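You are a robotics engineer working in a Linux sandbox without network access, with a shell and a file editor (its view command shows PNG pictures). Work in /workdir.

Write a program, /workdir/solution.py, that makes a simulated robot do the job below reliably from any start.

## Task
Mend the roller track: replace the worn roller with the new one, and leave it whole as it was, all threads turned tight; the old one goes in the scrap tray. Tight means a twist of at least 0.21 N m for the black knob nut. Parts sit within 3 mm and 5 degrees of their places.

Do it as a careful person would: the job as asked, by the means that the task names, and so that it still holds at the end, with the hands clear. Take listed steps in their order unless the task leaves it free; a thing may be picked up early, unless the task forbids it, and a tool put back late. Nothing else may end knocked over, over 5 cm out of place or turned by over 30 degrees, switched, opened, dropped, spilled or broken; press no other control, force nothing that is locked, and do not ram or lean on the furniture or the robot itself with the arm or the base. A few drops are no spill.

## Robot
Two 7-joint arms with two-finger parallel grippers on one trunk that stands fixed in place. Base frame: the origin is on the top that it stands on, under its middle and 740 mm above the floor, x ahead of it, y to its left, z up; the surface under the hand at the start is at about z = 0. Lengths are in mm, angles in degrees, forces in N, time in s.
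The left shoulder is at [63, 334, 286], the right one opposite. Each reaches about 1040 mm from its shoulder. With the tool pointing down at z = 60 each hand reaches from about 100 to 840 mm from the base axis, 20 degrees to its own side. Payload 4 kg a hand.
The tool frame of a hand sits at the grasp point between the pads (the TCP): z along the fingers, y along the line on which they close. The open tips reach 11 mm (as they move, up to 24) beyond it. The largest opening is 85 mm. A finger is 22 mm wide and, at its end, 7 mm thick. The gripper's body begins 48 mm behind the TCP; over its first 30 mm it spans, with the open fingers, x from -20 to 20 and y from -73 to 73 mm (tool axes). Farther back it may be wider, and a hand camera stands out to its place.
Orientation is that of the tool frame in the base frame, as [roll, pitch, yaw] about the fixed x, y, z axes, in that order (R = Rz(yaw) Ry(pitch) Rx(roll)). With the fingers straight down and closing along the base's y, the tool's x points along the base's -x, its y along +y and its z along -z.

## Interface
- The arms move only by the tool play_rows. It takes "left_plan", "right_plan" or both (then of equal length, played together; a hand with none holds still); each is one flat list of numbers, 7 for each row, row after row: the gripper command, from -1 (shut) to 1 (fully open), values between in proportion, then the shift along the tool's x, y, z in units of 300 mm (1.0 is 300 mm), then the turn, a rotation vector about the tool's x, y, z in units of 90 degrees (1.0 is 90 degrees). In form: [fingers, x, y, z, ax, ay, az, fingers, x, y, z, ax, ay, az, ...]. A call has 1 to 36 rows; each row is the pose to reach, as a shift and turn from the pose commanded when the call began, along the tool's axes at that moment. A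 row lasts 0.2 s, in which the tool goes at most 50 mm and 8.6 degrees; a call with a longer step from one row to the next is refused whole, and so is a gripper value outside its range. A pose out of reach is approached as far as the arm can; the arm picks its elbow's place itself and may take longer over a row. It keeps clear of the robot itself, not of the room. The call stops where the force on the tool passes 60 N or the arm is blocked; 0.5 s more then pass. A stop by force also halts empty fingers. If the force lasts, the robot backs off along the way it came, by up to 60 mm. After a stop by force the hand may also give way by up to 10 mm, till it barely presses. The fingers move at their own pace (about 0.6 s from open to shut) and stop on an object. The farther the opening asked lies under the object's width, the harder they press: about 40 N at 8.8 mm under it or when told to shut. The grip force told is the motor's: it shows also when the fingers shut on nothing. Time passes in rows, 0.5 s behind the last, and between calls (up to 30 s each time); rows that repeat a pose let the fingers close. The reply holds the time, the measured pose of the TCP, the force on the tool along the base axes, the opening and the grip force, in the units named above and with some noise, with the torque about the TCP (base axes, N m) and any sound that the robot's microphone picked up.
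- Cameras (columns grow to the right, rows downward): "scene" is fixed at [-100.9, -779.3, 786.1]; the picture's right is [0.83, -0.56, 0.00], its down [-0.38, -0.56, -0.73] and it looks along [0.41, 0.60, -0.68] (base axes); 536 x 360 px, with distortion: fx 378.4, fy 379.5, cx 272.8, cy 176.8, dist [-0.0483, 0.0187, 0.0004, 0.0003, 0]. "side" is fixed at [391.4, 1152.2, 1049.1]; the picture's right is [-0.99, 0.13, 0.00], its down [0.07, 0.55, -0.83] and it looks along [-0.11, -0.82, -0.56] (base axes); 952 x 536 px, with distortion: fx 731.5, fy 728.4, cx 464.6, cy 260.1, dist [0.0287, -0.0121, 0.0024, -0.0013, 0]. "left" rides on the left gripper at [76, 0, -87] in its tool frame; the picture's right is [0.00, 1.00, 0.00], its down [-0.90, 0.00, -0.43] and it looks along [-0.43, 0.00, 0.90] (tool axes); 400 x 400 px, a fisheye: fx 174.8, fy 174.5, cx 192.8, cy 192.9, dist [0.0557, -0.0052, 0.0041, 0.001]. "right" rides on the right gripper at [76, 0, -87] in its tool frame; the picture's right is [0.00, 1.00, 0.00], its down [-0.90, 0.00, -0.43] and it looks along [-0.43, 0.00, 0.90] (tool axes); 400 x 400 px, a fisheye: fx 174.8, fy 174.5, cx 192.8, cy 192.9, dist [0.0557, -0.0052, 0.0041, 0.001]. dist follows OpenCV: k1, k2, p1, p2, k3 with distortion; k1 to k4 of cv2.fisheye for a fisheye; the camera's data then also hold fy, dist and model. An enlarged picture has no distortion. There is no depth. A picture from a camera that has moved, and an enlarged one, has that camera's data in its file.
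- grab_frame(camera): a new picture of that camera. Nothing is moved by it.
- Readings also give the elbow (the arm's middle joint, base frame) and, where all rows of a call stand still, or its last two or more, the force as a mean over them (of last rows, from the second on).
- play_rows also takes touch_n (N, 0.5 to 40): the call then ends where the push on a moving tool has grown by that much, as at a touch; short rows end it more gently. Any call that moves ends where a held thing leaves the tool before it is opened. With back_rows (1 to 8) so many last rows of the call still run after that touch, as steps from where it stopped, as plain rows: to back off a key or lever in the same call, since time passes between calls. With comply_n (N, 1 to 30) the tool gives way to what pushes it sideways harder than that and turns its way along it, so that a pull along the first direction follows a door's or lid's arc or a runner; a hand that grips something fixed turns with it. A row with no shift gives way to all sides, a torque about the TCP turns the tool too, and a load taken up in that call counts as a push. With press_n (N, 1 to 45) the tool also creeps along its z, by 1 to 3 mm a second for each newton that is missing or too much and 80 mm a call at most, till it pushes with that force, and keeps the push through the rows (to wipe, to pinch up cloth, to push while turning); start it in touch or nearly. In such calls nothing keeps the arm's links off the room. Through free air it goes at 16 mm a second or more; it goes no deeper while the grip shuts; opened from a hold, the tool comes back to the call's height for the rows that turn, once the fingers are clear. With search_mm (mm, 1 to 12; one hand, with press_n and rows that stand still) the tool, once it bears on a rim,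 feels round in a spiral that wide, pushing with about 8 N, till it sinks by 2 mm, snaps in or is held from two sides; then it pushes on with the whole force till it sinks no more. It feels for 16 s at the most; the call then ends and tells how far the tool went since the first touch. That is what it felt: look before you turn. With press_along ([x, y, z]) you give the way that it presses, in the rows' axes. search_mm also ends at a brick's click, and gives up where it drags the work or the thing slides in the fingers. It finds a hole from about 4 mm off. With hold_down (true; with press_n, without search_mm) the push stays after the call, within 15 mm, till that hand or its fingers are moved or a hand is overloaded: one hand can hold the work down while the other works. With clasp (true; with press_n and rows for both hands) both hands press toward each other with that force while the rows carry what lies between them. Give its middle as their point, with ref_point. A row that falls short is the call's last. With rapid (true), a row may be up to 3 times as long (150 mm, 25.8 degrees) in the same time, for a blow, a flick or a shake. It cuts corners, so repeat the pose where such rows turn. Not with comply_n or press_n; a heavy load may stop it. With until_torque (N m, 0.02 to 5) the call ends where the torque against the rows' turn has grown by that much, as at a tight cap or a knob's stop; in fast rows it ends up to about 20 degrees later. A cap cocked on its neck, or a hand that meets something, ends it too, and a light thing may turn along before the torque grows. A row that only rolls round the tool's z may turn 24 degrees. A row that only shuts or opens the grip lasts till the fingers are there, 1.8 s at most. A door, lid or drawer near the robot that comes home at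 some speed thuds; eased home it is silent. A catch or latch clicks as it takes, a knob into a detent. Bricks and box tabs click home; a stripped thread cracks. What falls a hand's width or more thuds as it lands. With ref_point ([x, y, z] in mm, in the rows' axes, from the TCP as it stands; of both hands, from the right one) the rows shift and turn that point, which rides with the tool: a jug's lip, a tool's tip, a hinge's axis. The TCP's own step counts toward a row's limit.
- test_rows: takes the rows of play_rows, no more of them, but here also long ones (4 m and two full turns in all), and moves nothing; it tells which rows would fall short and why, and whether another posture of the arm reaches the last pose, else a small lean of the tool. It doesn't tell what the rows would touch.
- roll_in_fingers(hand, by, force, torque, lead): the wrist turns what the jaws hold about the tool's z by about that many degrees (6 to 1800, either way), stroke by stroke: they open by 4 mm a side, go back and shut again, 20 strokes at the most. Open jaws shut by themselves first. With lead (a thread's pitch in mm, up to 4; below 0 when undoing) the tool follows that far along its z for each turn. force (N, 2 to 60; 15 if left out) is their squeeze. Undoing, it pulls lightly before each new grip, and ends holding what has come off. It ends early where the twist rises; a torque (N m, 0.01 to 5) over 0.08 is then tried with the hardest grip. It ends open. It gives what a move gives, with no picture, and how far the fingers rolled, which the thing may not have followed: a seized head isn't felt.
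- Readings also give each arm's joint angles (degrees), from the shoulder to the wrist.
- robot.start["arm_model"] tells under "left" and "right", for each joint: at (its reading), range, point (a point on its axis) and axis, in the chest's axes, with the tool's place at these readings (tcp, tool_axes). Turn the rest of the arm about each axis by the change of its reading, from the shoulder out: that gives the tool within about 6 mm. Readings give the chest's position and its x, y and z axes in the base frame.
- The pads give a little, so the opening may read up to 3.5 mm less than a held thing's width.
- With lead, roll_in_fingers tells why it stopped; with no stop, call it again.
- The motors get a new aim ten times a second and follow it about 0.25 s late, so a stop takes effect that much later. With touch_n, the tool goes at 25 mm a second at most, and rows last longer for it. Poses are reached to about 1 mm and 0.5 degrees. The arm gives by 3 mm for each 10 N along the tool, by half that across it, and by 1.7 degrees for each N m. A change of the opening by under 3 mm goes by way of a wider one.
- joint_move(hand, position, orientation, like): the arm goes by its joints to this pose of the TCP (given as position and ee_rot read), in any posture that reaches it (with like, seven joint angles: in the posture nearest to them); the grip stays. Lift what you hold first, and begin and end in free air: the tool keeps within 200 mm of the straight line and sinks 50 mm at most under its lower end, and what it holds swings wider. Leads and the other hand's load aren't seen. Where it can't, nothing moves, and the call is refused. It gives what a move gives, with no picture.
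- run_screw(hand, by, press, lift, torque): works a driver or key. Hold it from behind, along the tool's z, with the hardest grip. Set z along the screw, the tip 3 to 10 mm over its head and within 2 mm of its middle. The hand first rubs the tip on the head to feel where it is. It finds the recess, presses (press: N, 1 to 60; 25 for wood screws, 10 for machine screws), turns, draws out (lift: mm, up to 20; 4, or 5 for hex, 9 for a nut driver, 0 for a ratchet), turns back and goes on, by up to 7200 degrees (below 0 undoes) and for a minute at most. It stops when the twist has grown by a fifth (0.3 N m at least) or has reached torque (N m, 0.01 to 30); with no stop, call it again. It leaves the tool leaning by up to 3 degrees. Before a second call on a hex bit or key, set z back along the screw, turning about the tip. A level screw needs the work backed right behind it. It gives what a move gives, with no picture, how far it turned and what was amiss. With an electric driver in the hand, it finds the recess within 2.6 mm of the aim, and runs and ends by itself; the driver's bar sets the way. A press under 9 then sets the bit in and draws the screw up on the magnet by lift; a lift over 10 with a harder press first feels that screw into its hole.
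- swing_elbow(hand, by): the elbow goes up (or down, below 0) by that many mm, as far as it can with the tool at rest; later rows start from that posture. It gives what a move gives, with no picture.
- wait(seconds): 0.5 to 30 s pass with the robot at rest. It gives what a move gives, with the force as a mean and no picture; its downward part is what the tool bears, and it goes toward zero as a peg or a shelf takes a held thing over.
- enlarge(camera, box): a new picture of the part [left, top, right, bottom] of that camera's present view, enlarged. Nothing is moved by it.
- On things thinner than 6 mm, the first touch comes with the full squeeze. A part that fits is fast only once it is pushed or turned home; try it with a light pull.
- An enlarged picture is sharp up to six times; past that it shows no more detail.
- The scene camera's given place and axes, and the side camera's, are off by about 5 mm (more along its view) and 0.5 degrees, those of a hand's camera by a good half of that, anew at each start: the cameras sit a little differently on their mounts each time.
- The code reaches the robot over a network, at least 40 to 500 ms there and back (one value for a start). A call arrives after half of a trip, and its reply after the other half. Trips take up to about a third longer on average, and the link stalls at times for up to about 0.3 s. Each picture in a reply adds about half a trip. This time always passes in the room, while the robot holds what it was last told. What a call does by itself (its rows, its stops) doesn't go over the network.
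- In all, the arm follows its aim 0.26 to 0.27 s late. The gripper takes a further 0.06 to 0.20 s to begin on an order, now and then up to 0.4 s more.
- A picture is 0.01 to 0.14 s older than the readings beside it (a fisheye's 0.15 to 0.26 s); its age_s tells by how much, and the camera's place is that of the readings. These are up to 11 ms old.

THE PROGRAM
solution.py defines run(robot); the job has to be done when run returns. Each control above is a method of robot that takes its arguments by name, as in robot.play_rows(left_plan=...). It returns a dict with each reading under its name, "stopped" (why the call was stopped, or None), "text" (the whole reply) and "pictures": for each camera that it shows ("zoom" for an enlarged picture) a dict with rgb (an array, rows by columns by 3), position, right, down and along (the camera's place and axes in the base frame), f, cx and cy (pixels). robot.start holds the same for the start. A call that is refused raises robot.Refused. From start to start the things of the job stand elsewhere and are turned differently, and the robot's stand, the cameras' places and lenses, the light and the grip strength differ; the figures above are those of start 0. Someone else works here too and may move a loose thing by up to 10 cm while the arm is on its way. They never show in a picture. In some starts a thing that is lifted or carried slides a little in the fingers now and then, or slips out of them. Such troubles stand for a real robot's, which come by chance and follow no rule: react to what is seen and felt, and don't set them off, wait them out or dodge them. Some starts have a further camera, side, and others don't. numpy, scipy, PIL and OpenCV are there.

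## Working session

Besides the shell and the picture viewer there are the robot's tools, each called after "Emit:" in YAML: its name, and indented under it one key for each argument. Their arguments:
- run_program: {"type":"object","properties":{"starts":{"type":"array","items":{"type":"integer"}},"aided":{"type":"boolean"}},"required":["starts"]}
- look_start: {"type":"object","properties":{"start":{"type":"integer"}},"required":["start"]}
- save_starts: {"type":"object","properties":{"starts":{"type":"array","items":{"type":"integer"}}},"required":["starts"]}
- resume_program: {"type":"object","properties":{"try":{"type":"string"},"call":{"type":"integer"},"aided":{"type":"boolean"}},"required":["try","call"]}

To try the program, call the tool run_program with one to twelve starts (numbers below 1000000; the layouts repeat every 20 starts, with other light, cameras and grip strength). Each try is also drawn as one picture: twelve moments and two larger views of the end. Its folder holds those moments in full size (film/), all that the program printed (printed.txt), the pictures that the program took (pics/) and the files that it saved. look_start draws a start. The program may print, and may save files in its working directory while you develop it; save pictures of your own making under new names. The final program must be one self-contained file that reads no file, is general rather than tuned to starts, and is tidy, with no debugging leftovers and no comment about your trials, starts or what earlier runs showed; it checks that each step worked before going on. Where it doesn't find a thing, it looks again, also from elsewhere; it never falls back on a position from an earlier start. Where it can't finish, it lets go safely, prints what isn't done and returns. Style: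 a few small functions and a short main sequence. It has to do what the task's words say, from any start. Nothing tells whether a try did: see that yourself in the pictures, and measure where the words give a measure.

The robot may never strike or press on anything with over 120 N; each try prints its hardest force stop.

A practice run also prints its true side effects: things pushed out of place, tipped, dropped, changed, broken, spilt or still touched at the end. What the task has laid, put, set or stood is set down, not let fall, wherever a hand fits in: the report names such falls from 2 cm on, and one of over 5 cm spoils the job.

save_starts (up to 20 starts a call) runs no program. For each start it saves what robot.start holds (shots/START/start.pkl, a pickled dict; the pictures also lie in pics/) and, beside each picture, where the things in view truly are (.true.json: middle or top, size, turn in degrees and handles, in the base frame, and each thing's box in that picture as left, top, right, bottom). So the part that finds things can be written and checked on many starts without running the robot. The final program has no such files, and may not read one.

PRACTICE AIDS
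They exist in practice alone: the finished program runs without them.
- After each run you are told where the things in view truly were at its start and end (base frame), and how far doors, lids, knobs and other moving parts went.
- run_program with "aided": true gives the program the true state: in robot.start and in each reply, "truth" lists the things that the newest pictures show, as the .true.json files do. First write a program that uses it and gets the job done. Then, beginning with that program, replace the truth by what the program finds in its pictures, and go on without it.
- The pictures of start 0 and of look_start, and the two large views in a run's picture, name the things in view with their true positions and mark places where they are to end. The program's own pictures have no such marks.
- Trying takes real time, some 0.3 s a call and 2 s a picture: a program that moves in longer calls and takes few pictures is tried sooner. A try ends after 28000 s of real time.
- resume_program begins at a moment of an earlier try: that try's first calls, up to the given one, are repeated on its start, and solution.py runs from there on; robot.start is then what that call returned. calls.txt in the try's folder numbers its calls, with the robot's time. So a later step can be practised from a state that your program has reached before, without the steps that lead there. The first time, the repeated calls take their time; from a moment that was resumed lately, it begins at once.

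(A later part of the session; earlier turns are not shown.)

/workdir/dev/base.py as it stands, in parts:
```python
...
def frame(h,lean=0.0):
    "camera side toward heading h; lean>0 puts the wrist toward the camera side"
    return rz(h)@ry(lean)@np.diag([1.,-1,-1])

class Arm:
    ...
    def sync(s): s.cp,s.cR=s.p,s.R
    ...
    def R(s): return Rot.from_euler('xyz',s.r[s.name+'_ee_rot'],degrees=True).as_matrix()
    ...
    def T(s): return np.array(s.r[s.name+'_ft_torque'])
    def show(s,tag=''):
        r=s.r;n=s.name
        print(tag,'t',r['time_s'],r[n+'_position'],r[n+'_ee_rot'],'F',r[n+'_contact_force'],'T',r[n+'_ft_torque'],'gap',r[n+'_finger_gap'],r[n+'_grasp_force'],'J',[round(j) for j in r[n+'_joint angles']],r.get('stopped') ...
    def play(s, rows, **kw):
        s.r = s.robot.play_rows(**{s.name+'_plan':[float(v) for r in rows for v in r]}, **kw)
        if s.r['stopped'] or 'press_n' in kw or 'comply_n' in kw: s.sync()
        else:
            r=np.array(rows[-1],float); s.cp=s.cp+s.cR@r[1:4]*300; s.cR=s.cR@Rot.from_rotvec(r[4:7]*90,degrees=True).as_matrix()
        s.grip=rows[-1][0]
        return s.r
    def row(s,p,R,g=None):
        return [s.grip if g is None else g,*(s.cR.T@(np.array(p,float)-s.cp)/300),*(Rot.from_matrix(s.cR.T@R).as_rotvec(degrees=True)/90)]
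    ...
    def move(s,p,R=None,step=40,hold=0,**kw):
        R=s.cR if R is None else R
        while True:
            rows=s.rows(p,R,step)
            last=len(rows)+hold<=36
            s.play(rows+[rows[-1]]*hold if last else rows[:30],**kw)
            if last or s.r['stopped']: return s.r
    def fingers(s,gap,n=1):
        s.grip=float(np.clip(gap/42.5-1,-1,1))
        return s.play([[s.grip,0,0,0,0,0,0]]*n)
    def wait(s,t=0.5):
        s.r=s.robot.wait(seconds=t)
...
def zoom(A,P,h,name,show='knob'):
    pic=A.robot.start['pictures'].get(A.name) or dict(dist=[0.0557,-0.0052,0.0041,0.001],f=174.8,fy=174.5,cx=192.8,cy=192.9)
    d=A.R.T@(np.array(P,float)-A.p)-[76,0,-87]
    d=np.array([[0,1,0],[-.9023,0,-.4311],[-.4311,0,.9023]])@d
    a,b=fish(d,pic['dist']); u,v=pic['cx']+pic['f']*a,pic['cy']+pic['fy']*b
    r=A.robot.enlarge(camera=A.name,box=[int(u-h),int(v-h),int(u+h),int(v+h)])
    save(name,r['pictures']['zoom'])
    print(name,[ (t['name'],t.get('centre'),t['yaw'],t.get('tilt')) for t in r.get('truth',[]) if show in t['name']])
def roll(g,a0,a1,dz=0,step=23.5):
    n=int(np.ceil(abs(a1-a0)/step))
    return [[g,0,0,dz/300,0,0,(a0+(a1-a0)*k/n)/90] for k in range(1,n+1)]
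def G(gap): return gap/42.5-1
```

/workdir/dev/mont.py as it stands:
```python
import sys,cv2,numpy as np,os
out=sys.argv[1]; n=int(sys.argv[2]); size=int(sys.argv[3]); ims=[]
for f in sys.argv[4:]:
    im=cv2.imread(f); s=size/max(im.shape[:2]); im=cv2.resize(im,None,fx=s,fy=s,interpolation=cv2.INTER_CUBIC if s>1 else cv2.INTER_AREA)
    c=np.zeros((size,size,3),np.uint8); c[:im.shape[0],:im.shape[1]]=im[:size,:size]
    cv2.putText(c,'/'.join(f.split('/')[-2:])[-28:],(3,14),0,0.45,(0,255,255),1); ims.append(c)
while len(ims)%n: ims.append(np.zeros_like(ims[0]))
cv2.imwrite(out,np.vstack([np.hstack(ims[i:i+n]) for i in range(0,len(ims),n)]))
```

```bash
cd /workdir; cd $(ls -d runs/* | tail -1); cat printed.txt | cut -c1-220 | head -28; tail -3 calls.txt; python3 ../../dev/mont.py ../../dev/m.png 4 400 a1.png a2.png a3.png a4.png
```

```text
 t 3.2 [356.9, -210.4, 250.1] [179.9, 0.4, -89.7] F [0.0, 0.1, -0.8] T [-0.02, -0.01, -0.01] gap 85.1 0.1 J [63, 46, 4, 47, -3, 88, 30]  
pre t 9.8 [358.0, -209.7, 87.1] [-179.9, 0.0, 129.8] F [-0.1, 0.2, -0.3] T [0.02, -0.01, 0.03] gap 37.7 0.0 J [38, 67, -62, 62, 56, 78, 139]  
first t 15.8 [358.1, -209.8, 87.4] [-179.9, -0.3, 50.2] F [3.0, 1.2, -6.6] T [-0.03, -0.03, 0.0] gap 27.8 39.0 J [85, 63, 59, 65, -51, 77, -83]  
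undo 0 4.4 t 26.9 [358.0, -209.8, 88.4] [179.9, 0.2, 50.1] F [1.7, -0.7, -10.3] T [-0.01, -0.09, -0.02] gap 26.3 39.7 J [85, 62, 58, 66, -50, 76, -82]  
undo 1 4.9 t 37.8 [358.3, -209.4, 88.7] [179.9, 0.0, 50.3] F [2.7, 0.2, -8.0] T [-0.19, -0.18, -0.01] gap 25.8 39.3 J [85, 62, 58, 65, -51, 76, -83]  
undo 2 3.9 t 49.2 [358.1, -210.0, 90.4] [179.9, 0.0, 50.0] F [1.5, 1.0, -9.2] T [-0.03, -0.03, 0.02] gap 27.6 39.5 J [85, 62, 58, 65, -51, 77, -82]  
undo 3 4.2 t 60.3 [357.8, -210.0, 90.9] [179.9, -0.1, 50.0] F [0.7, -1.7, -9.1] T [-0.11, 0.03, 0.03] gap 28.1 40.2 J [84, 61, 56, 65, -48, 76, -84]  
undo 4 4.1 t 71.4 [357.7, -210.5, 91.8] [180.0, 0.2, 50.1] F [2.0, -1.2, -9.4] T [-0.06, -0.06, 0.05] gap 27.7 39.6 J [85, 63, 61, 65, -53, 78, -82]  
undo 5 4.2 t 82.4 [357.8, -210.1, 92.5] [179.8, 0.0, 50.1] F [1.9, -1.6, -9.1] T [-0.02, -0.03, 0.03] gap 26.1 39.5 J [84, 61, 55, 65, -47, 75, -84]  
undo 6 -0.2 t 93.5 [357.6, -210.0, 97.6] [179.8, 0.0, 49.8] F [0.4, -0.3, 0.4] T [0.0, -0.01, -0.01] gap 26.1 39.7 J [85, 62, 60, 65, -52, 78, -82]  
a0 [('black knob nut', [222.0, -210.0, 70.0], -90.0, 0), ('black knob nut', [357.0, -210.0, 80.0], -15.0, 0)]
up t 95.3 [357.8, -210.3, 118.1] [179.7, 0.0, 49.8] F [0.0, 0.4, -0.3] T [-0.03, 0.0, -0.04] gap 26.1 39.3 J [85, 61, 60, 64, -50, 80, -83]  
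mid t 98.2 [358.6, -209.9, 117.5] [179.9, -0.4, -89.9] F [-0.2, -0.4, 0.6] T [0.02, 0.02, 0.05] gap 26.1 39.9 J [45, 57, -39, 61, 34, 72, 10]  
a1 [('black knob nut', [222.0, -210.0, 70.0], -90.0, 0), ('black knob nut', [358.0, -210.0, 100.0], -155.0, 0)]
 t 100.2 [357.4, -209.9, 103.4] [179.9, -0.3, -89.8] F [-0.4, 0.4, -0.2] T [0.02, 0.01, 0.01] gap 26.1 39.7 J [45, 58, -39, 62, 34, 70, 9]  
touch t 101.9 [358.1, -210.1, 93.1] [179.9, -0.2, -89.8] F [0.0, -0.6, 0.0] T [0.01, 0.01, 0.02] gap 26.1 39.9 J [45, 58, -38, 63, 34, 69, 9] stopped in row 1 (left hand): the force on the tool changed by as much as was 
a2 [('black knob nut', [222.0, -210.0, 70.0], -90.0, 0), ('black knob nut', [358.0, -210.0, 75.0], -155.0, 0)]
 t 103.8 [357.8, -210.3, 93.0] [-179.8, 0.2, -89.8] F [-0.1, -0.6, 0.0] T [0.0, 0.02, -0.01] gap 38.1 0.2 J [45, 58, -38, 62, 34, 70, 9]  
a3 [('black knob nut', [222.0, -210.0, 70.0], -90.0, 0), ('black knob nut', [358.0, -210.0, 75.0], -155.0, 0)]
 t 105.8 [357.7, -210.1, 92.0] [-179.8, 0.2, -89.8] F [0.3, 0.6, -0.4] T [0.06, 0.0, -0.02] gap 38.1 0.0 J [45, 58, -38, 62, 34, 70, 9]  
pre t 108.7 [357.3, -210.0, 91.9] [179.9, 0.1, 50.1] F [-0.4, -0.3, -0.2] T [-0.02, 0.0, -0.02] gap 38.1 0.0 J [86, 63, 60, 65, -52, 78, -82]  
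 grip t 110.1 [357.6, -210.3, 92.3] [179.7, 0.1, 50.0] F [1.2, -1.5, 0.6] T [-0.05, -0.04, -0.05] gap 26.0 5.5 J [86, 63, 60, 66, -52, 78, -82]  
screw 0 t 115.3 [358.2, -210.1, 90.6] [179.9, 0.3, 129.7] F [-0.5, -0.1, 0.5] T [0.0, -0.01, -0.05] gap 26.0 5.8 J [39, 66, -59, 62, 54, 77, 140]  
b0 [('black knob nut', [222.0, -210.0, 70.0], -90.0, 0), ('black knob nut', [358.0, -210.0, 75.0], -72.0, 0)]
 grip t 122.8 [357.8, -210.1, 90.7] [179.9, -0.1, 49.9] F [0.2, 0.0, -0.3] T [0.03, 0.05, 0.04] gap 27.0 8.3 J [87, 65, 65, 65, -57, 80, -80]  
screw 1 t 127.8 [358.2, -210.0, 89.1] [-180.0, 0.0, 130.0] F [-1.3, -1.0, 0.0] T [-0.01, -0.04, 0.0] gap 25.7 4.4 J [38, 68, -66, 62, 59, 80, 138]  
b1 [('black knob nut', [222.0, -210.0, 70.0], -90.0, 0), ('black knob nut', [358.0, -210.0, 74.0], 18.0, 0)]
 grip t 135.4 [358.1, -209.9, 90.1] [179.8, 0.2, 49.9] F [0.0, -0.1, 0.0] T [0.01, -0.01, 0.02] gap 27.3 7.7 J [86, 64, 64, 66, -56, 79, -80]  
47 200.4 s play_rows
48 206.8 s play_rows
49 207.2 s enlarge
```

```bash
cd /workdir; cat dev/base.py > solution.py; cat >> solution.py <<'E'
def run(robot):
    L=Arm(robot,'left');R=Arm(robot,'right')
    K=np.array([358,-210,70.])
    L.play([[G(38),0,0,0,0,0,0]]+roll(G(38),0,-200)); L.show()
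    L.fingers(0); L.show()
    L.wait(1); L.show()
    for i in range(40):
        L.play([[-1,0,0,0,0,0,4/90]]*4); L.show(f'{4*i+4}')
        if abs(L.T[2])>0.9: break
    zoom(L,K+[0,0,5],33,'a4')
    print(L.r['text'])
E
```

```text
(no output)
```

Emit:
resume_program:
  try: "006_start0"
  call: 48
  aided: true

```text
start 0: the program ran to its end; ended at 282 s after 44 calls; force stops 0; side effects: rt rail1 is still touched; rt nut1 is still touched; picture: runs/007_start0/film.png
truly, at the start (base frame, mm): roller middle [290.0, -85.0, 36.0], turned -90.0 degrees; roller middle [290.0, -135.0, 36.0], turned -90.0 degrees; roller middle [290.0, -185.0, 36.0], turned -90.0 degrees; roller middle [290.0, -235.0, 36.0], turned -90.0 degrees; roller middle [256.0, 106.0, 28.0], turned -89.0 degrees; roller middle [290.0, -335.0, 36.0], turned -90.0 degrees; guide rail middle [222.0, -210.0, 54.0], turned -90.0 degrees; guide rail middle [358.0, -210.0, 54.0], turned -90.0 degrees; black knob nut middle [222.0, -210.0, 70.0], turned -90.0 degrees; black knob nut middle [358.0, -210.0, 70.0], turned -90.0 degrees; worn roller middle [290.0, -285.0, 36.0], turned -90.0 degrees; scrap tray top [300.0, -510.0, 4.0], turned -90.0 degrees; scrap tray middle [300.0, -510.0, 18.0], turned -90.0 degrees; leaflet middle [537.0, -214.0, 133.0], turned -99.0 degrees; roller rest middle [256.0, 107.0, 17.0], turned -89.0 degrees
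truly, at the end (base frame, mm): roller middle [290.0, -85.0, 36.0], turned -90.0 degrees; roller middle [290.0, -135.0, 36.0], turned -90.0 degrees; roller middle [290.0, -185.0, 36.0], turned -90.0 degrees; roller middle [290.0, -235.0, 36.0], turned -90.0 degrees; roller middle [256.0, 106.0, 28.0], turned -89.0 degrees; roller middle [290.0, -335.0, 36.0], turned -90.0 degrees; guide rail middle [222.0, -210.0, 54.0], turned -90.0 degrees; guide rail middle [358.0, -209.0, 54.0], turned -90.0 degrees; black knob nut middle [222.0, -210.0, 70.0], turned -90.0 degrees; black knob nut middle [358.0, -210.0, 69.0], turned 140.0 degrees; worn roller middle [290.0, -285.0, 36.0], turned -90.0 degrees; scrap tray top [300.0, -510.0, 4.0], turned -90.0 degrees; leaflet middle [537.0, -214.0, 133.0], turned -99.0 degrees; scrap tray middle [300.0, -510.0, 18.0], turned -90.0 degrees; roller rest middle [256.0, 107.0, 17.0], turned -89.0 degrees
.2, -146.2] F [3.1, -1.1, 0.9] T [0.07, 0.02, -0.12] gap 26.6 39.2 J [70, 54, 20, 65, -18, 64, 96]  
124 t 265.6 [357.4, -210.3, 85.8] [180.0, 0.1, -149.7] F [2.0, -2.5, 2.2] T [-0.16, -0.16, 0.2] gap 25.9 39.4 J [70, 54, 19, 64, -17, 64, 99]  
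128 t 267.3 [357.2, -210.3, 85.9] [-179.8, 0.0, -152.9] F [3.2, -4.7, 0.1] T [0.19, 0.06, 0.67] gap 25.9 39.6 J [69, 54, 18, 65, -16, 64, 102]  
132 t 269.0 [356.8, -210.5, 85.9] [-179.9, 0.0, -157.2] F [-0.3, -1.0, 1.7] T [-0.15, -0.02, 0.58] gap 26.7 39.8 J [69, 54, 17, 64, -15, 64, 105]  
136 t 270.7 [356.7, -210.4, 85.9] [-179.9, -0.1, -161.2] F [1.2, -2.9, -1.4] T [0.06, -0.02, 0.36] gap 27.1 39.7 J [69, 54, 17, 64, -16, 64, 110]  
140 t 272.4 [357.2, -210.2, 85.8] [-179.9, 0.0, -165.1] F [-0.1, -2.3, -0.5] T [-0.29, 0.0, 0.44] gap 27.8 39.4 J [68, 53, 16, 65, -14, 64, 113]  
144 t 274.1 [357.5, -210.0, 85.9] [-179.7, 0.0, -169.3] F [1.2, -4.3, 1.3] T [0.17, 0.08, 0.39] gap 27.8 40.0 J [68, 53, 15, 65, -14, 63, 117]  
148 t 275.9 [358.2, -209.9, 86.1] [-180.0, 0.0, -173.6] F [2.4, -4.1, -0.2] T [0.09, -0.04, 0.21] gap 28.1 39.7 J [67, 53, 14, 64, -12, 64, 120]  
152 t 277.6 [357.9, -209.9, 86.1] [-179.9, 0.1, -177.3] F [1.4, -3.1, 0.3] T [-0.04, 0.08, 0.13] gap 28.1 40.1 J [67, 53, 13, 65, -11, 63, 123]  
156 t 279.4 [357.0, -209.8, 85.9] [-179.9, 0.1, 178.6] F [1.3, -3.7, 0.0] T [-0.09, 0.01, 0.1] gap 27.8 40.0 J [66, 53, 12, 65, -10, 63, 127]  
160 t 281.1 [357.0, -209.7, 85.9] [-179.7, 0.1, 174.1] F [-0.3, -4.1, 2.2] T [0.36, 0.15, 0.1] gap 27.2 39.9 J [66, 53, 10, 65, -9, 63, 131]  
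a4 [('black knob nut', [222.0, -210.0, 70.0], -90.0, 0), ('black knob nut', [358.0, -210.0, 69.0], 140.0, 0)]
time_s: 281.1
left_position: [357.0, -209.7, 85.9]
left_ee_rot: [-179.7, 0.1, 174.1]
left_contact_force: [-0.3, -4.1, 2.2]
left_mean force: [-0.28, -3.21, 0.9]
left_ft_torque: [0.36, 0.15, 0.1]
left_finger_gap: 27.2
left_grasp_force: 39.9
left_joint angles: [65.8, 52.9, 10.4, 64.8, -9.4, 62.8, 130.7]
left_elbow: [203.9, 28.1, 541.4]
right_position: [415.9, -512.4, 303.9]
right_ee_rot: [-180.0, 0.0, -180.0]
right_contact_force: [-0.5, -0.8, -0.1]
right_mean force: [0.1, 0.01, 0.13]
right_ft_torque: [0.01, 0.01, -0.01]
right_finger_gap: 85.5
right_grasp_force: 0.0
right_joint angles: [3.6, 14.8, 40.2, 93.0, -9.8, 75.8, -141.9]
right_elbow: [173.5, -329.1, 689.3]
left joints allow a turn about the tool's z of: [70.0, -330.0]
chest position: [-0.1, -0.2, 286.0]
chest axes: [[1.0, 0.0, 0.0], [0.0, 1.0, 0.0], [0.0, 0.0, 1.0]]
```

```bash
cd /workdir; cd $(ls -d runs/* | tail -1); cat printed.txt | cut -c1-150 | head -46
```

```text
 t 207.0 [357.6, -209.5, 86.0] [-179.9, 0.3, -26.0] F [-0.3, 0.2, 0.2] T [0.05, -0.02, 0.0] gap 38.3 0.0 J [81, 59, 46, 65, -41, 72, -11]  
 t 209.5 [357.3, -209.8, 87.3] [-179.7, 0.3, -26.0] F [-2.1, 0.8, 3.8] T [0.12, -0.03, -0.01] gap 27.9 40.1 J [81, 59, 46, 65, -41, 72, -11]  
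 t 211.4 [357.3, -209.8, 87.3] [-179.8, 0.3, -26.0] F [-1.0, -0.2, 3.3] T [0.17, -0.01, -0.01] gap 27.9 39.6 J [81, 59, 46, 65, -41, 72, -11]  
4 t 213.1 [357.3, -209.7, 87.2] [-179.8, 0.1, -29.8] F [-0.5, 0.7, 3.8] T [-0.01, 0.02, 0.08] gap 27.9 39.6 J [81, 59, 46, 65, -40, 71, -8]  
8 t 214.8 [357.3, -209.7, 87.2] [-179.9, 0.1, -33.7] F [-1.1, 0.7, 3.7] T [0.12, -0.03, 0.03] gap 27.9 39.4 J [80, 58, 45, 65, -39, 71, -4]  
12 t 216.6 [357.4, -209.6, 87.2] [-179.9, 0.1, -37.7] F [0.0, 1.5, 3.5] T [0.02, -0.04, 0.08] gap 27.9 40.0 J [80, 58, 44, 65, -38, 71, -1]  
16 t 218.4 [357.4, -209.6, 87.2] [-179.9, 0.0, -41.6] F [-0.9, 1.1, 4.3] T [0.04, 0.09, 0.09] gap 27.9 39.7 J [80, 58, 43, 65, -38, 70, 3]  
20 t 220.1 [357.4, -209.5, 87.2] [180.0, 0.0, -45.6] F [-1.6, 1.4, 5.1] T [0.02, 0.05, 0.16] gap 27.9 40.1 J [79, 58, 42, 65, -37, 70, 6]  
24 t 221.8 [357.5, -209.5, 87.1] [-180.0, 0.0, -49.4] F [-1.5, 0.3, 4.6] T [0.08, 0.0, 0.13] gap 27.9 39.6 J [79, 57, 41, 65, -36, 70, 10]  
28 t 223.6 [357.7, -209.6, 86.9] [180.0, 0.0, -53.5] F [0.4, 0.3, 2.2] T [-0.05, -0.12, 0.1] gap 27.5 40.3 J [78, 57, 40, 65, -35, 69, 13]  
32 t 225.3 [357.3, -208.9, 87.0] [180.0, 0.0, -57.6] F [-1.0, 1.0, 3.1] T [0.09, -0.02, 0.07] gap 26.9 39.7 J [79, 57, 40, 65, -36, 69, 18]  
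36 t 227.0 [357.4, -209.0, 86.9] [-179.9, 0.0, -62.0] F [0.0, 0.2, 2.6] T [0.07, -0.03, -0.01] gap 26.5 40.1 J [78, 57, 39, 65, -35, 69, 22]  
40 t 228.8 [357.6, -209.2, 86.8] [-179.7, 0.0, -65.9] F [0.4, -0.6, 2.1] T [-0.05, -0.14, -0.12] gap 26.3 39.8 J [78, 57, 38, 65, -34, 69, 25]  
44 t 230.5 [357.6, -209.2, 86.7] [-179.7, -0.1, -69.6] F [0.0, 1.0, 3.4] T [0.03, 0.21, 0.21] gap 26.1 39.6 J [78, 56, 38, 65, -33, 68, 28]  
48 t 232.3 [357.7, -209.2, 86.7] [-179.9, 0.2, -73.5] F [0.6, 2.0, 3.1] T [-0.18, -0.16, 0.1] gap 25.6 39.8 J [77, 56, 36, 65, -32, 68, 32]  
52 t 233.9 [357.8, -209.3, 86.7] [-179.8, 0.3, -77.3] F [0.3, -0.2, 3.4] T [0.05, -0.14, 0.32] gap 25.6 39.5 J [77, 56, 36, 65, -31, 68, 35]  
56 t 235.8 [357.9, -209.3, 86.6] [-179.9, 0.3, -81.4] F [-0.9, 2.2, 3.7] T [-0.03, -0.04, 0.33] gap 25.9 39.8 J [76, 56, 34, 65, -30, 68, 38]  
60 t 237.5 [357.9, -209.2, 86.6] [-180.0, 0.0, -85.3] F [3.6, -1.5, 1.5] T [-0.17, 0.01, 0.41] gap 25.9 39.2 J [76, 56, 33, 65, -30, 67, 42]  
64 t 239.2 [358.0, -209.1, 86.5] [-179.9, -0.2, -89.1] F [2.3, -1.6, 1.1] T [0.1, 0.05, 0.32] gap 25.9 39.7 J [76, 55, 32, 65, -29, 67, 46]  
68 t 241.0 [358.0, -209.1, 86.5] [-179.9, -0.2, -93.2] F [0.8, -0.6, 2.8] T [0.24, 0.15, 0.26] gap 25.9 39.4 J [75, 55, 31, 65, -28, 66, 49]  
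72 t 242.8 [358.1, -209.1, 86.5] [-179.8, 0.0, -97.2] F [1.4, -1.2, 3.3] T [-0.25, -0.29, 0.5] gap 25.9 40.0 J [75, 55, 32, 65, -28, 67, 53]  
76 t 244.5 [358.1, -209.0, 86.4] [-179.8, -0.1, -101.2] F [4.0, -2.0, 1.1] T [-0.05, 0.2, 0.57] gap 26.3 39.2 J [75, 55, 31, 65, -27, 66, 57]  
80 t 246.2 [358.2, -209.1, 86.3] [-179.9, 0.0, -105.0] F [2.2, 0.7, 3.7] T [-0.14, -0.15, 0.59] gap 26.3 39.8 J [74, 55, 30, 65, -26, 66, 60]  
84 t 248.0 [358.2, -209.3, 86.1] [-179.9, 0.2, -108.9] F [0.9, 1.3, 4.1] T [0.26, 0.15, 0.42] gap 26.8 39.7 J [74, 55, 29, 65, -25, 66, 63]  
88 t 249.7 [358.5, -208.6, 85.8] [-179.8, 0.2, -113.0] F [3.0, 0.5, 0.3] T [-0.11, -0.07, 0.45] gap 27.3 39.6 J [74, 55, 28, 65, -24, 66, 67]  
92 t 251.4 [358.4, -208.9, 85.7] [-179.8, 0.3, -117.0] F [2.4, 0.1, 3.2] T [0.19, 0.18, 0.26] gap 27.3 39.9 J [73, 55, 27, 65, -23, 66, 70]  
96 t 253.2 [358.5, -209.0, 85.7] [-179.8, 0.1, -121.3] F [3.7, 0.8, 1.9] T [-0.02, -0.03, 0.43] gap 27.3 39.9 J [73, 54, 26, 65, -22, 65, 74]  
100 t 255.0 [358.5, -209.1, 85.7] [-179.9, 0.3, -125.0] F [2.6, 0.4, 1.8] T [0.17, 0.07, 0.32] gap 27.3 39.8 J [72, 54, 25, 65, -22, 65, 77]  
104 t 256.7 [358.5, -209.6, 85.8] [-179.9, 0.0, -129.4] F [2.5, 0.0, 1.9] T [0.24, 0.07, 0.26] gap 27.9 39.4 J [72, 54, 23, 65, -21, 65, 81]  
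108 t 258.5 [358.1, -210.0, 85.8] [-179.9, 0.1, -133.3] F [2.7, -1.8, 1.1] T [0.13, 0.16, 0.26] gap 27.7 39.6 J [72, 54, 24, 65, -21, 65, 85]  
112 t 260.2 [357.9, -210.0, 85.7] [-179.8, 0.2, -137.7] F [4.2, -1.8, 1.1] T [-0.13, -0.17, 0.2] gap 27.7 39.7 J [71, 54, 22, 65, -20, 65, 89]  
116 t 262.0 [357.7, -210.1, 85.8] [-179.8, 0.3, -141.9] F [3.8, -2.2, 0.5] T [-0.03, -0.02, 0.03] gap 27.3 40.2 J [71, 54, 21, 65, -19, 64, 92]  
120 t 263.8 [357.5, -210.2, 85.8] [-179.9, 0.2, -146.2] F [3.1, -1.1, 0.9] T [0.07, 0.02, -0.12] gap 26.6 39.2 J [70, 54, 20, 65, -18, 64, 96]  
124 t 265.6 [357.4, -210.3, 85.8] [180.0, 0.1, -149.7] F [2.0, -2.5, 2.2] T [-0.16, -0.16, 0.2] gap 25.9 39.4 J [70, 54, 19, 64, -17, 64, 99]  
128 t 267.3 [357.2, -210.3, 85.9] [-179.8, 0.0, -152.9] F [3.2, -4.7, 0.1] T [0.19, 0.06, 0.67] gap 25.9 39.6 J [69, 54, 18, 65, -16, 64, 102]  
132 t 269.0 [356.8, -210.5, 85.9] [-179.9, 0.0, -157.2] F [-0.3, -1.0, 1.7] T [-0.15, -0.02, 0.58] gap 26.7 39.8 J [69, 54, 17, 64, -15, 64, 105]  
136 t 270.7 [356.7, -210.4, 85.9] [-179.9, -0.1, -161.2] F [1.2, -2.9, -1.4] T [0.06, -0.02, 0.36] gap 27.1 39.7 J [69, 54, 17, 64, -16, 64, 110]  
140 t 272.4 [357.2, -210.2, 85.8] [-179.9, 0.0, -165.1] F [-0.1, -2.3, -0.5] T [-0.29, 0.0, 0.44] gap 27.8 39.4 J [68, 53, 16, 65, -14, 64, 113]  
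144 t 274.1 [357.5, -210.0, 85.9] [-179.7, 0.0, -169.3] F [1.2, -4.3, 1.3] T [0.17, 0.08, 0.39] gap 27.8 40.0 J [68, 53, 15, 65, -14, 63, 117]  
148 t 275.9 [358.2, -209.9, 86.1] [-180.0, 0.0, -173.6] F [2.4, -4.1, -0.2] T [0.09, -0.04, 0.21] gap 28.1 39.7 J [67, 53, 14, 64, -12, 64, 120]  
152 t 277.6 [357.9, -209.9, 86.1] [-179.9, 0.1, -177.3] F [1.4, -3.1, 0.3] T [-0.04, 0.08, 0.13] gap 28.1 40.1 J [67, 53, 13, 65, -11, 63, 123]  
156 t 279.4 [357.0, -209.8, 85.9] [-179.9, 0.1, 178.6] F [1.3, -3.7, 0.0] T [-0.09, 0.01, 0.1] gap 27.8 40.0 J [66, 53, 12, 65, -10, 63, 127]  
160 t 281.1 [357.0, -209.7, 85.9] [-179.7, 0.1, 174.1] F [-0.3, -4.1, 2.2] T [0.36, 0.15, 0.1] gap 27.2 39.9 J [66, 53, 10, 65, -9, 63, 131]  
a4 [('black knob nut', [222.0, -210.0, 70.0], -90.0, 0), ('black knob nut', [358.0, -210.0, 69.0], 140.0, 0)]
time_s: 281.1
left_position: [357.0, -209.7, 85.9]
```

```bash
cd /workdir; cat > dev/cam.py <<'E'
import numpy as np,cv2,pickle
def project(pic,P):
    P=np.asarray(P,float); M=np.array([pic['right'],pic['down'],pic['along']])
    v=(P-pic['position'])@M.T
    x,y,z=v[...,0],v[...,1],v[...,2]
    if pic.get('model')=='fisheye':
        r=np.hypot(x,y)+1e-9; th=np.arctan2(r,z); k=pic['dist']
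        t=th*(1+k[0]*th**2+k[1]*th**4+k[2]*th**6+k[3]*th**8); a,b=t*x/r,t*y/r
    else:
        a,b=x/z,y/z
        if 'dist' in pic:
            k=pic['dist'];r2=a*a+b*b;g=1+k[0]*r2+k[1]*r2*r2
            a,b=a*g+2*k[2]*a*b+k[3]*(r2+2*a*a),b*g+k[2]*(r2+2*b*b)+2*k[3]*a*b
    return np.stack([pic['cx']+pic['f']*a,pic['cy']+pic.get('fy',pic['f'])*b],-1)
def load(s): return pickle.load(open(f'/workdir/shots/{s}/start.pkl','rb'))
E
python3 - <<'E'
import sys; sys.path.insert(0,'dev')
from cam import *
ims=[]
for s,c in ((0,'side'),(4,'scene'),(15,'scene'),(18,'scene')):
    p=load(s)['pictures'][c]; im=cv2.resize(p['rgb'][:,:,::-1],None,fx=2,fy=2) if c=='scene' else p['rgb'][:,:,::-1].copy()
    k=2 if c=='scene' else 1
    for x in (-100,0,100):
      for z in range(0,1100,100):
        u=project(p,[x,0,z])*k; cv2.circle(im,tuple(int(a) for a in u),3,(0,255,255) if x==0 else ((0,0,255) if x>0 else (0,255,0)),-1)
    ims.append(cv2.resize(im,(800,int(800*im.shape[0]/im.shape[1]))))
ims[0]=np.vstack([ims[0],np.zeros((ims[1].shape[0]-ims[0].shape[0],800,3),np.uint8)])
cv2.imwrite('dev/m.png',np.vstack([np.hstack(ims[:2]),np.hstack(ims[2:])]))
E
```

```text
(no output)
```

View /workdir/dev/m.png

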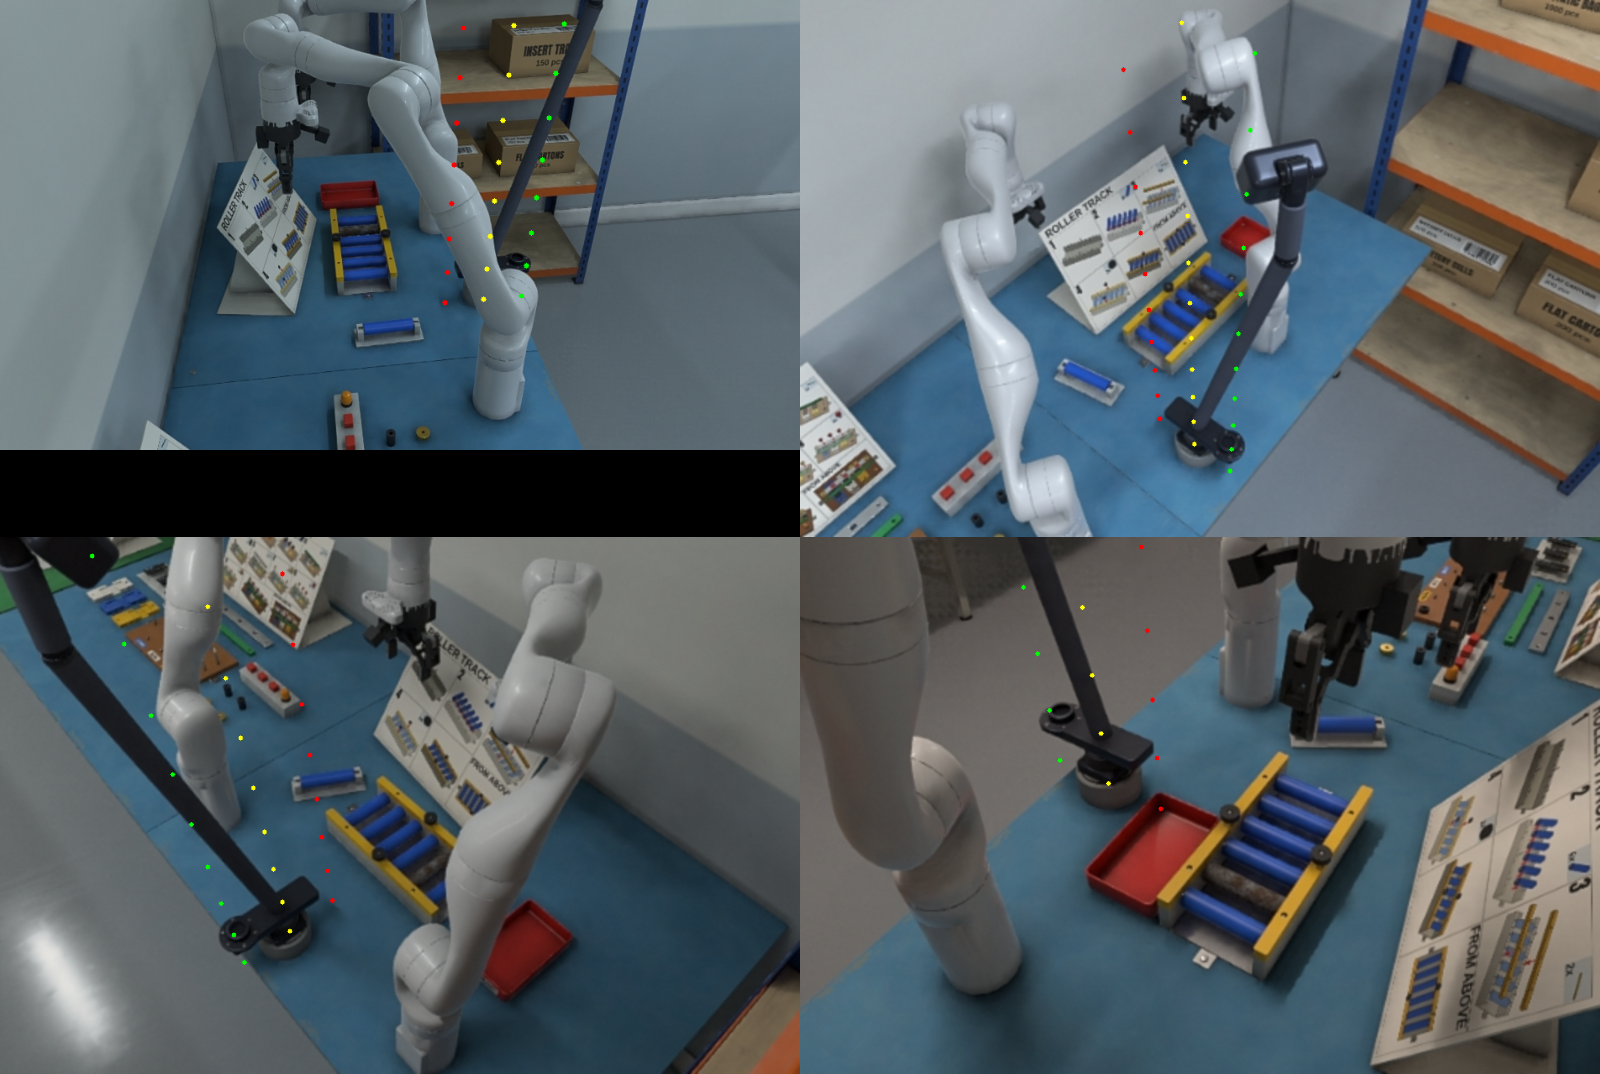

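```bash
cd /workdir; cat dev/base.py > solution.py; cat >> solution.py <<'E'
def test(A,poses,tag):
    rows=[A.row(p,R) for p,R in poses]
    try:
        r=A.robot.test_rows(**{A.name+'_plan':[float(v) for r in rows for v in r]})
        print(tag,{k:v for k,v in r.items() if k not in ('text','pictures','truth')} if tag=='first' else '',r['text'][:500].replace('\n',' | '))
    except A.robot.Refused as e: print(tag,'refused',e)
def run(robot):
    L=Arm(robot,'left');R=Arm(robot,'right')
    K=np.array([t['centre'] for t in robot.start['truth'] if 'knob' in t['name']]); K=K[np.argmin(K[:,0])]
    print(K)
    L.grip=G(38)
    L.move([330,-100,330],frame(-90)); L.show()
    first=True
    for park,h in (([330,-620,350],-90),([420,-420,420],-90),([130,-680,350],-90)):
        R.move(park,frame(h)); R.show(f'park {park}')
        for lean in (0,-8,-15):
            test(L,[([K[0]+30,K[1]+80,160],frame(-90,lean)),([K[0],K[1],120],frame(-90,lean)),([K[0],K[1],88],frame(-90,lean))],'first' if first else f'lean {lean}'); first=False
        for lean,amp in ((0,100),(-15,50)):
          for sg in (1,-1):
            test(L,[([K[0]+30,K[1]+80,160],frame(-90,lean)),([K[0],K[1],88],frame(-90,lean))]+[([K[0],K[1],88],frame(-90+sg*a,lean)) for a in np.linspace(0,amp,6)[1:]],f' cone {lean} {sg*amp}')
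E
```

```text
(no output)
```

Emit:
run_program:
  starts: [14,9]
  aided: true

```text
start 14: the program ran to its end; ended at 13 s after 25 calls; force stops 0; side effects: none; picture: runs/008_start14/film.png
truly, at the start (base frame, mm): roller middle [240.0, -185.0, 36.0], turned -90.0 degrees; roller middle [240.0, -235.0, 36.0], turned -90.0 degrees; roller middle [240.0, -285.0, 36.0], turned -90.0 degrees; roller middle [240.0, -335.0, 36.0], turned -90.0 degrees; roller middle [338.0, -43.0, 28.0], turned -97.0 degrees; roller middle [240.0, -435.0, 36.0], turned -90.0 degrees; guide rail middle [172.0, -310.0, 54.0], turned -90.0 degrees; guide rail middle [308.0, -310.0, 54.0], turned -90.0 degrees; black knob nut middle [172.0, -310.0, 70.0], turned -90.0 degrees; black knob nut middle [308.0, -310.0, 70.0], turned -90.0 degrees; worn roller middle [240.0, -385.0, 36.0], turned -90.0 degrees; scrap tray top [250.0, -610.0, 4.0], turned -90.0 degrees; roller rest middle [338.0, -43.0, 17.0], turned -97.0 degrees; leaflet middle [498.0, -330.0, 133.0], turned -91.0 degrees; scrap tray middle [250.0, -610.0, 18.0], turned -90.0 degrees; signal lamp middle [320.0, 220.0, 45.0], turned -90.0 degrees
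truly, at the end (base frame, mm): roller middle [240.0, -185.0, 36.0], turned -90.0 degrees; roller middle [240.0, -235.0, 36.0], turned -90.0 degrees; roller middle [240.0, -285.0, 36.0], turned -90.0 degrees; roller middle [240.0, -335.0, 36.0], turned -90.0 degrees; roller middle [338.0, -43.0, 28.0], turned -97.0 degrees; roller middle [240.0, -435.0, 36.0], turned -90.0 degrees; guide rail middle [172.0, -310.0, 54.0], turned -90.0 degrees; guide rail middle [308.0, -310.0, 54.0], turned -90.0 degrees; black knob nut middle [172.0, -310.0, 70.0], turned -90.0 degrees; black knob nut middle [308.0, -310.0, 70.0], turned -90.0 degrees; worn roller middle [240.0, -385.0, 36.0], turned -90.0 degrees; scrap tray top [250.0, -610.0, 4.0], turned -90.0 degrees; roller rest middle [338.0, -43.0, 17.0], turned -97.0 degrees; scrap tray middle [250.0, -610.0, 18.0], turned -90.0 degrees; leaflet middle [498.0, -330.0, 133.0], turned -91.0 degrees; signal lamp middle [320.0, 220.0, 45.0], turned -90.0 degrees
ned by [-9.0, 12.0, 0.0] degrees about the base axes)
 cone -15 50  left hand would fall short: row 2, 3, 4, 5, 6, 7 (row 2: the arm would meet the robot's body; short by 6.0 mm and 0.0 degrees; no clear posture reaches the last pose from here; it does with the tool turned by [-1.0, 15.0, -3.0] degrees about the base axes)
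 cone -15 -50  left hand would fall short: row 2, 7 (row 2: the arm would meet the robot's body; short by 6.0 mm and 0.0 degrees; no clear posture reaches the last pose from here; it does with the tool turned by [-15.0, 2.0, 3.0] degrees about the base axes)
park [130, -680, 350] t 12.8 [131.0, -678.1, 350.0] [-179.9, -0.1, -90.0] F [0.3, -0.1, 0.0] T [0.02, -0.02, -0.04] gap 85.2 0.1 J [-36, 7, 48, 94, -5, 82, -5]  
lean 0  left hand would fall short: row 2, 3 (row 2: the arm would meet the robot's body; short by 19.0 mm and 0.0 degrees; no clear posture reaches the last pose from here; it does with the tool turned by [-11.0, 11.0, 0.0] degrees about the base axes)
lean -8  left hand would fall short: row 2, 3 (row 2: the arm would meet the robot's body; short by 12.0 mm and 0.0 degrees; no clear posture reaches the last pose from here; it does with the tool turned by [-15.0, 0.0, 0.0] degrees about the base axes)
lean -15  left hand would fall short: row 2, 3 (row 2: the arm would meet the robot's body; short by 4.0 mm and 0.0 degrees; no clear posture reaches the last pose from here; it does with the tool turned by [-15.0, 0.0, 0.0] degrees about the base axes)
 cone 0 100  left hand would fall short: row 2, 3, 4, 5, 6, 7 (row 2: the arm would meet the robot's body; short by 24.0 mm and 0.0 degrees; another posture of the arm reaches the last pose)
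 cone 0 -100  left hand would fall short: row 2, 3, 4, 5, 6, 7 (row 2: the arm would meet the robot's body; short by 24.0 mm and 0.0 degrees; no clear posture reaches the last pose from here; it does with the tool turned by [-9.0, 12.0, 0.0] degrees about the base axes)
 cone -15 50  left hand would fall short: row 2, 3, 4, 5, 6, 7 (row 2: the arm would meet the robot's body; short by 6.0 mm and 0.0 degrees; no clear posture reaches the last pose from here; it does with the tool turned by [-1.0, 15.0, -3.0] degrees about the base axes)
 cone -15 -50  left hand would fall short: row 2, 7 (row 2: the arm would meet the robot's body; short by 6.0 mm and 0.0 degrees; no clear posture reaches the last pose from here; it does with the tool turned by [-15.0, 2.0, 3.0] degrees about the base axes)

start 9: the program ran to its end; ended at 18 s after 25 calls; force stops 0; side effects: none; picture: runs/008_start9/film.png
truly, at the start (base frame, mm): roller middle [240.0, -285.0, 36.0], turned -90.0 degrees; roller middle [240.0, -335.0, 36.0], turned -90.0 degrees; roller middle [240.0, -385.0, 36.0], turned -90.0 degrees; roller middle [240.0, -435.0, 36.0], turned -90.0 degrees; roller middle [146.0, -110.0, 28.0], turned -98.0 degrees; roller middle [240.0, -535.0, 36.0], turned -90.0 degrees; guide rail middle [172.0, -410.0, 54.0], turned -90.0 degrees; guide rail middle [308.0, -410.0, 54.0], turned -90.0 degrees; black knob nut middle [172.0, -410.0, 70.0], turned -90.0 degrees; black knob nut middle [308.0, -410.0, 70.0], turned -90.0 degrees; worn roller middle [240.0, -485.0, 36.0], turned -90.0 degrees; scrap tray top [250.0, -710.0, 4.0], turned -90.0 degrees; leaflet middle [468.0, -377.0, 133.0], turned -95.0 degrees; signal lamp middle [320.0,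 120.0, 45.0], turned -90.0 degrees; contact head middle [320.0, 170.0, 29.0], turned -90.0 degrees
truly, at the end (base frame, mm): roller middle [240.0, -285.0, 36.0], turned -90.0 degrees; roller middle [240.0, -335.0, 36.0], turned -90.0 degrees; roller middle [240.0, -385.0, 36.0], turned -90.0 degrees; roller middle [240.0, -435.0, 36.0], turned -90.0 degrees; roller middle [146.0, -110.0, 28.0], turned -98.0 degrees; roller middle [240.0, -535.0, 36.0], turned -90.0 degrees; guide rail middle [172.0, -410.0, 54.0], turned -90.0 degrees; guide rail middle [308.0, -410.0, 54.0], turned -90.0 degrees; black knob nut middle [172.0, -410.0, 70.0], turned -90.0 degrees; black knob nut middle [308.0, -410.0, 70.0], turned -90.0 degrees; worn roller middle [240.0, -485.0, 36.0], turned -90.0 degrees; scrap tray top [250.0, -710.0, 4.0], turned -90.0 degrees; signal lamp middle [320.0, 120.0, 45.0], turned -90.0 degrees; scrap tray middle [250.0, -710.0, 18.0], turned -90.0 degrees; roller rest middle [146.0, -109.0, 17.0], turned -98.0 degrees; leaflet middle [468.0, -377.0, 133.0], turned -95.0 degrees
 here; it does with the tool turned by [-15.0, 0.0, 0.0] degrees about the base axes)
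lean -15  left hand would fall short: row 2, 3 (row 2: the arm would meet the other arm; short by 29.0 mm and 0.0 degrees; no clear posture reaches the last pose from here; it does with the tool turned by [-11.0, 10.0, -3.0] degrees about the base axes)
 cone 0 100  left hand would fall short: row 2, 3, 4, 5, 6, 7 (row 2: the arm would meet the other arm; short by 82.0 mm and 0.0 degrees; no clear posture reaches the last pose from here; it does with the tool turned by [-25.0, 17.0, 0.0] degrees about the base axes)
 cone 0 -100  left hand would fall short: row 2, 3, 4, 5, 6, 7 (row 2: the arm would meet the other arm; short by 82.0 mm and 0.0 degrees; no clear posture reaches the last pose from here)
 cone -15 50  left hand would fall short: row 2, 3, 4, 5, 6, 7 (row 2: the arm would meet the other arm; short by 18.0 mm and 0.0 degrees; no clear posture reaches the last pose from here; it does with the tool turned by [-11.0, 9.0, -4.0] degrees about the base axes)
 cone -15 -50  left hand would fall short: row 2, 3 (row 2: the arm would meet the other arm; short by 18.0 mm and 0.0 degrees; another posture of the arm reaches the last pose)
park [130, -680, 350] t 16.3 [131.3, -678.8, 352.8] [-180.0, 0.2, -90.2] F [0.2, -0.8, -0.1] T [0.03, -0.02, -0.01] gap 85.0 0.1 J [-32, 8, 54, 93, -6, 83, -4]  
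lean 0  left hand would fall short: row 2, 3 (row 2: joint 4 at its end (1 is at the shoulder); short by 37.0 mm and 0.0 degrees; no clear posture reaches the last pose from here; it does with the tool turned by [-15.0, 0.0, 0.0] degrees about the base axes)
lean -8  every row is in reach
lean -15  every row is in reach
 cone 0 100  left hand would fall short: row 2, 3, 4, 5, 6, 7 (row 2: joint 4 at its end (1 is at the shoulder); short by 36.0 mm and 0.0 degrees; no clear posture reaches the last pose from here; it does with the tool turned by [-15.0, -3.0, 0.0] degrees about the base axes)
 cone 0 -100  left hand would fall short: row 2, 3, 4, 5, 6, 7 (row 2: joint 4 at its end (1 is at the shoulder); short by 36.0 mm and 0.0 degrees; no clear posture reaches the last pose from here)
 cone -15 50  left hand would fall short: row 5, 6, 7 (row 5: the arm would meet the other arm; short by 0.0 mm and 10.0 degrees; no clear posture reaches the last pose from here; it does with the tool turned by [-11.0, 9.0, -4.0] degrees about the base axes)
 cone -15 -50  every row is in reach
```

```bash
cd /workdir; cat runs/008_start14/printed.txt | cut -c1-260 | sed 's/left hand would fall short//; s/degrees about the base axes//' | head -12;  cat runs/008_start9/printed.txt | cut -c1-200 | sed 's/left hand would fall short//; s/degrees about the base axes//' | head -8
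```

```text
[ 172. -310.   70.]
 t 3.0 [329.9, -100.2, 329.6] [180.0, 0.0, -89.9] F [0.4, -0.2, 0.9] T [-0.03, -0.01, 0.01] gap 38.5 0.0 J [62, 27, 8, 66, -3, 86, 35]  
park [330, -620, 350] t 6.0 [330.1, -620.2, 348.9] [-179.9, 0.1, -90.0] F [0.3, 1.1, -0.5] T [0.01, -0.04, 0.04] gap 85.2 0.1 J [-24, 12, 29, 86, -6, 83, -36]  
first {'stopped': None, '': "row 2, 3 (row 2: the arm would meet the robot's body; short by 19.0 mm and 0.0 degrees; no clear posture reaches the last pose from here; it does with the tool turned by [-11.0, 11.0, 0.0] degrees about th
lean -8  : row 2, 3 (row 2: the arm would meet the robot's body; short by 12.0 mm and 0.0 degrees; no clear posture reaches the last pose from here; it does with the tool turned by [-15.0, 0.0, 0.0] )
lean -15  : row 2, 3 (row 2: the arm would meet the robot's body; short by 4.0 mm and 0.0 degrees; no clear posture reaches the last pose from here; it does with the tool turned by [-15.0, 0.0, 0.0] )
 cone 0 100  : row 2, 3, 4, 5, 6, 7 (row 2: the arm would meet the robot's body; short by 24.0 mm and 0.0 degrees; another posture of the arm reaches the last pose)
 cone 0 -100  : row 2, 3, 4, 5, 6, 7 (row 2: the arm would meet the robot's body; short by 24.0 mm and 0.0 degrees; no clear posture reaches the last pose from here; it does with the tool turned by [-9.0, 12.0, 0.0] degrees about the 
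 cone -15 50  : row 2, 3, 4, 5, 6, 7 (row 2: the arm would meet the robot's body; short by 6.0 mm and 0.0 degrees; no clear posture reaches the last pose from here; it does with the tool turned by [-1.0, 15.0, -3.0] degrees about the 
 cone -15 -50  : row 2, 7 (row 2: the arm would meet the robot's body; short by 6.0 mm and 0.0 degrees; no clear posture reaches the last pose from here; it does with the tool turned by [-15.0, 2.0, 3.0] )
park [420, -420, 420] t 9.0 [419.3, -420.9, 418.8] [-179.8, -0.1, -90.1] F [0.0, 1.0, 0.1] T [0.02, 0.02, -0.01] gap 85.2 0.1 J [-1, 8, 16, 78, -2, 94, -73]  
lean 0  : row 2, 3 (row 2: the arm would meet the robot's body; short by 19.0 mm and 0.0 degrees; no clear posture reaches the last pose from here; it does with the tool turned by [-11.0, 11.0, 0.0] )
[ 172. -410.   70.]
 t 3.1 [329.9, -99.5, 330.4] [-179.9, 0.2, -89.9] F [-0.2, -0.3, -0.5] T [-0.02, -0.02, 0.03] gap 38.5 0.0 J [69, 28, 20, 66, -9, 87, 39]  
park [330, -620, 350] t 6.3 [329.2, -619.6, 349.6] [180.0, 0.3, -90.0] F [1.2, 0.0, -0.2] T [-0.02, -0.01, 0.02] gap 85.0 0.0 J [-20, 12, 35, 86, -7, 84, -35]  
first {'stopped': None, '': 'row 2, 3 (row 2: the arm would meet the other arm; short by 91.0 mm and 0.0 degrees; no clear posture reaches the last pose from here; it does wi
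lean -8  : row 2, 3 (row 2: the arm would meet the other arm; short by 62.0 mm and 0.0 degrees; no clear posture reaches the last pose from here; it does with the tool turned
lean -15  : row 2 (row 2: the arm would meet the other arm; short by 24.0 mm and 0.0 degrees; another posture of the arm reaches the last pose)
 cone 0 100  : row 2, 3, 4, 5, 6, 7 (row 2: the arm would meet the other arm; short by 106.0 mm and 0.0 degrees; no clear posture reaches the last pose from here; it does wit
 cone 0 -100  : row 2, 3, 4, 5, 6, 7 (row 2: the arm would meet the other arm; short by 106.0 mm and 0.0 degrees; no clear posture reaches the last pose from here)
```

```bash
cd /workdir; cat >> dev/base.py <<'E'
import re
def test(A,poses):
    rows=[A.row(p,R) for p,R in poses]
    t=A.robot.test_rows(**{A.name+'_plan':[float(v) for r in rows for v in r]})['text']
    m=re.search(r'short: row ([\d, ]+)',t)
    return ([int(v)-1 for v in m.group(1).replace(',',' ').split()] if m else []),t
E
cat dev/base.py > solution.py; cat >> solution.py <<'E'
def sweep(A,K,lean,sh):
    phi=np.degrees(np.arctan2(K[1]-sh[1],K[0]-sh[0])); phi=round(phi/10)*10
    out={}
    for sg in (1,-1):
        hs=[phi+sg*a for a in range(0,171,10)]
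        bad,t=test(A,[([K[0]+60,K[1],200],frame(phi,lean))]+[([K[0],K[1],90],frame(h,lean)) for h in hs])
        for i,h in enumerate(hs): out[h]=(i+1) not in bad
    return phi,''.join('#' if out[h] else '.' for h in sorted(out))
def run(robot):
    L=Arm(robot,'left');R=Arm(robot,'right')
    L.grip=R.grip=G(38)
    L.move([330,-50,330],frame(-70)); L.show()
    R.move([300,-600,380],frame(-90))
    R.r=robot.joint_move(hand='right',position=[60,-760,400],orientation=list(Rot.from_matrix(frame(-90)).as_euler('xyz',degrees=True)),like=[-90,20,0,70,0,90,0]); R.sync(); R.show()
    Ks=[(172,-310),(172,-260),(172,-410),(172,-210),(222,-310),(222,-410)]
    for K in Ks:
        for lean in (0,-10,-15,-20,-28,10,20):
            print('L',K,f'{lean:4d}',*sweep(L,K,lean,(60,330)))
    L.move([400,300,380],frame(0))
    R.move([330,-450,330],frame(-30)); R.show()
    for K in Ks:
        for lean in (15,20,25,30,-25):
            print('R',K,f'{lean:4d}',*sweep(R,K,lean,(60,-330)))
E
```

```text
(no output)
```

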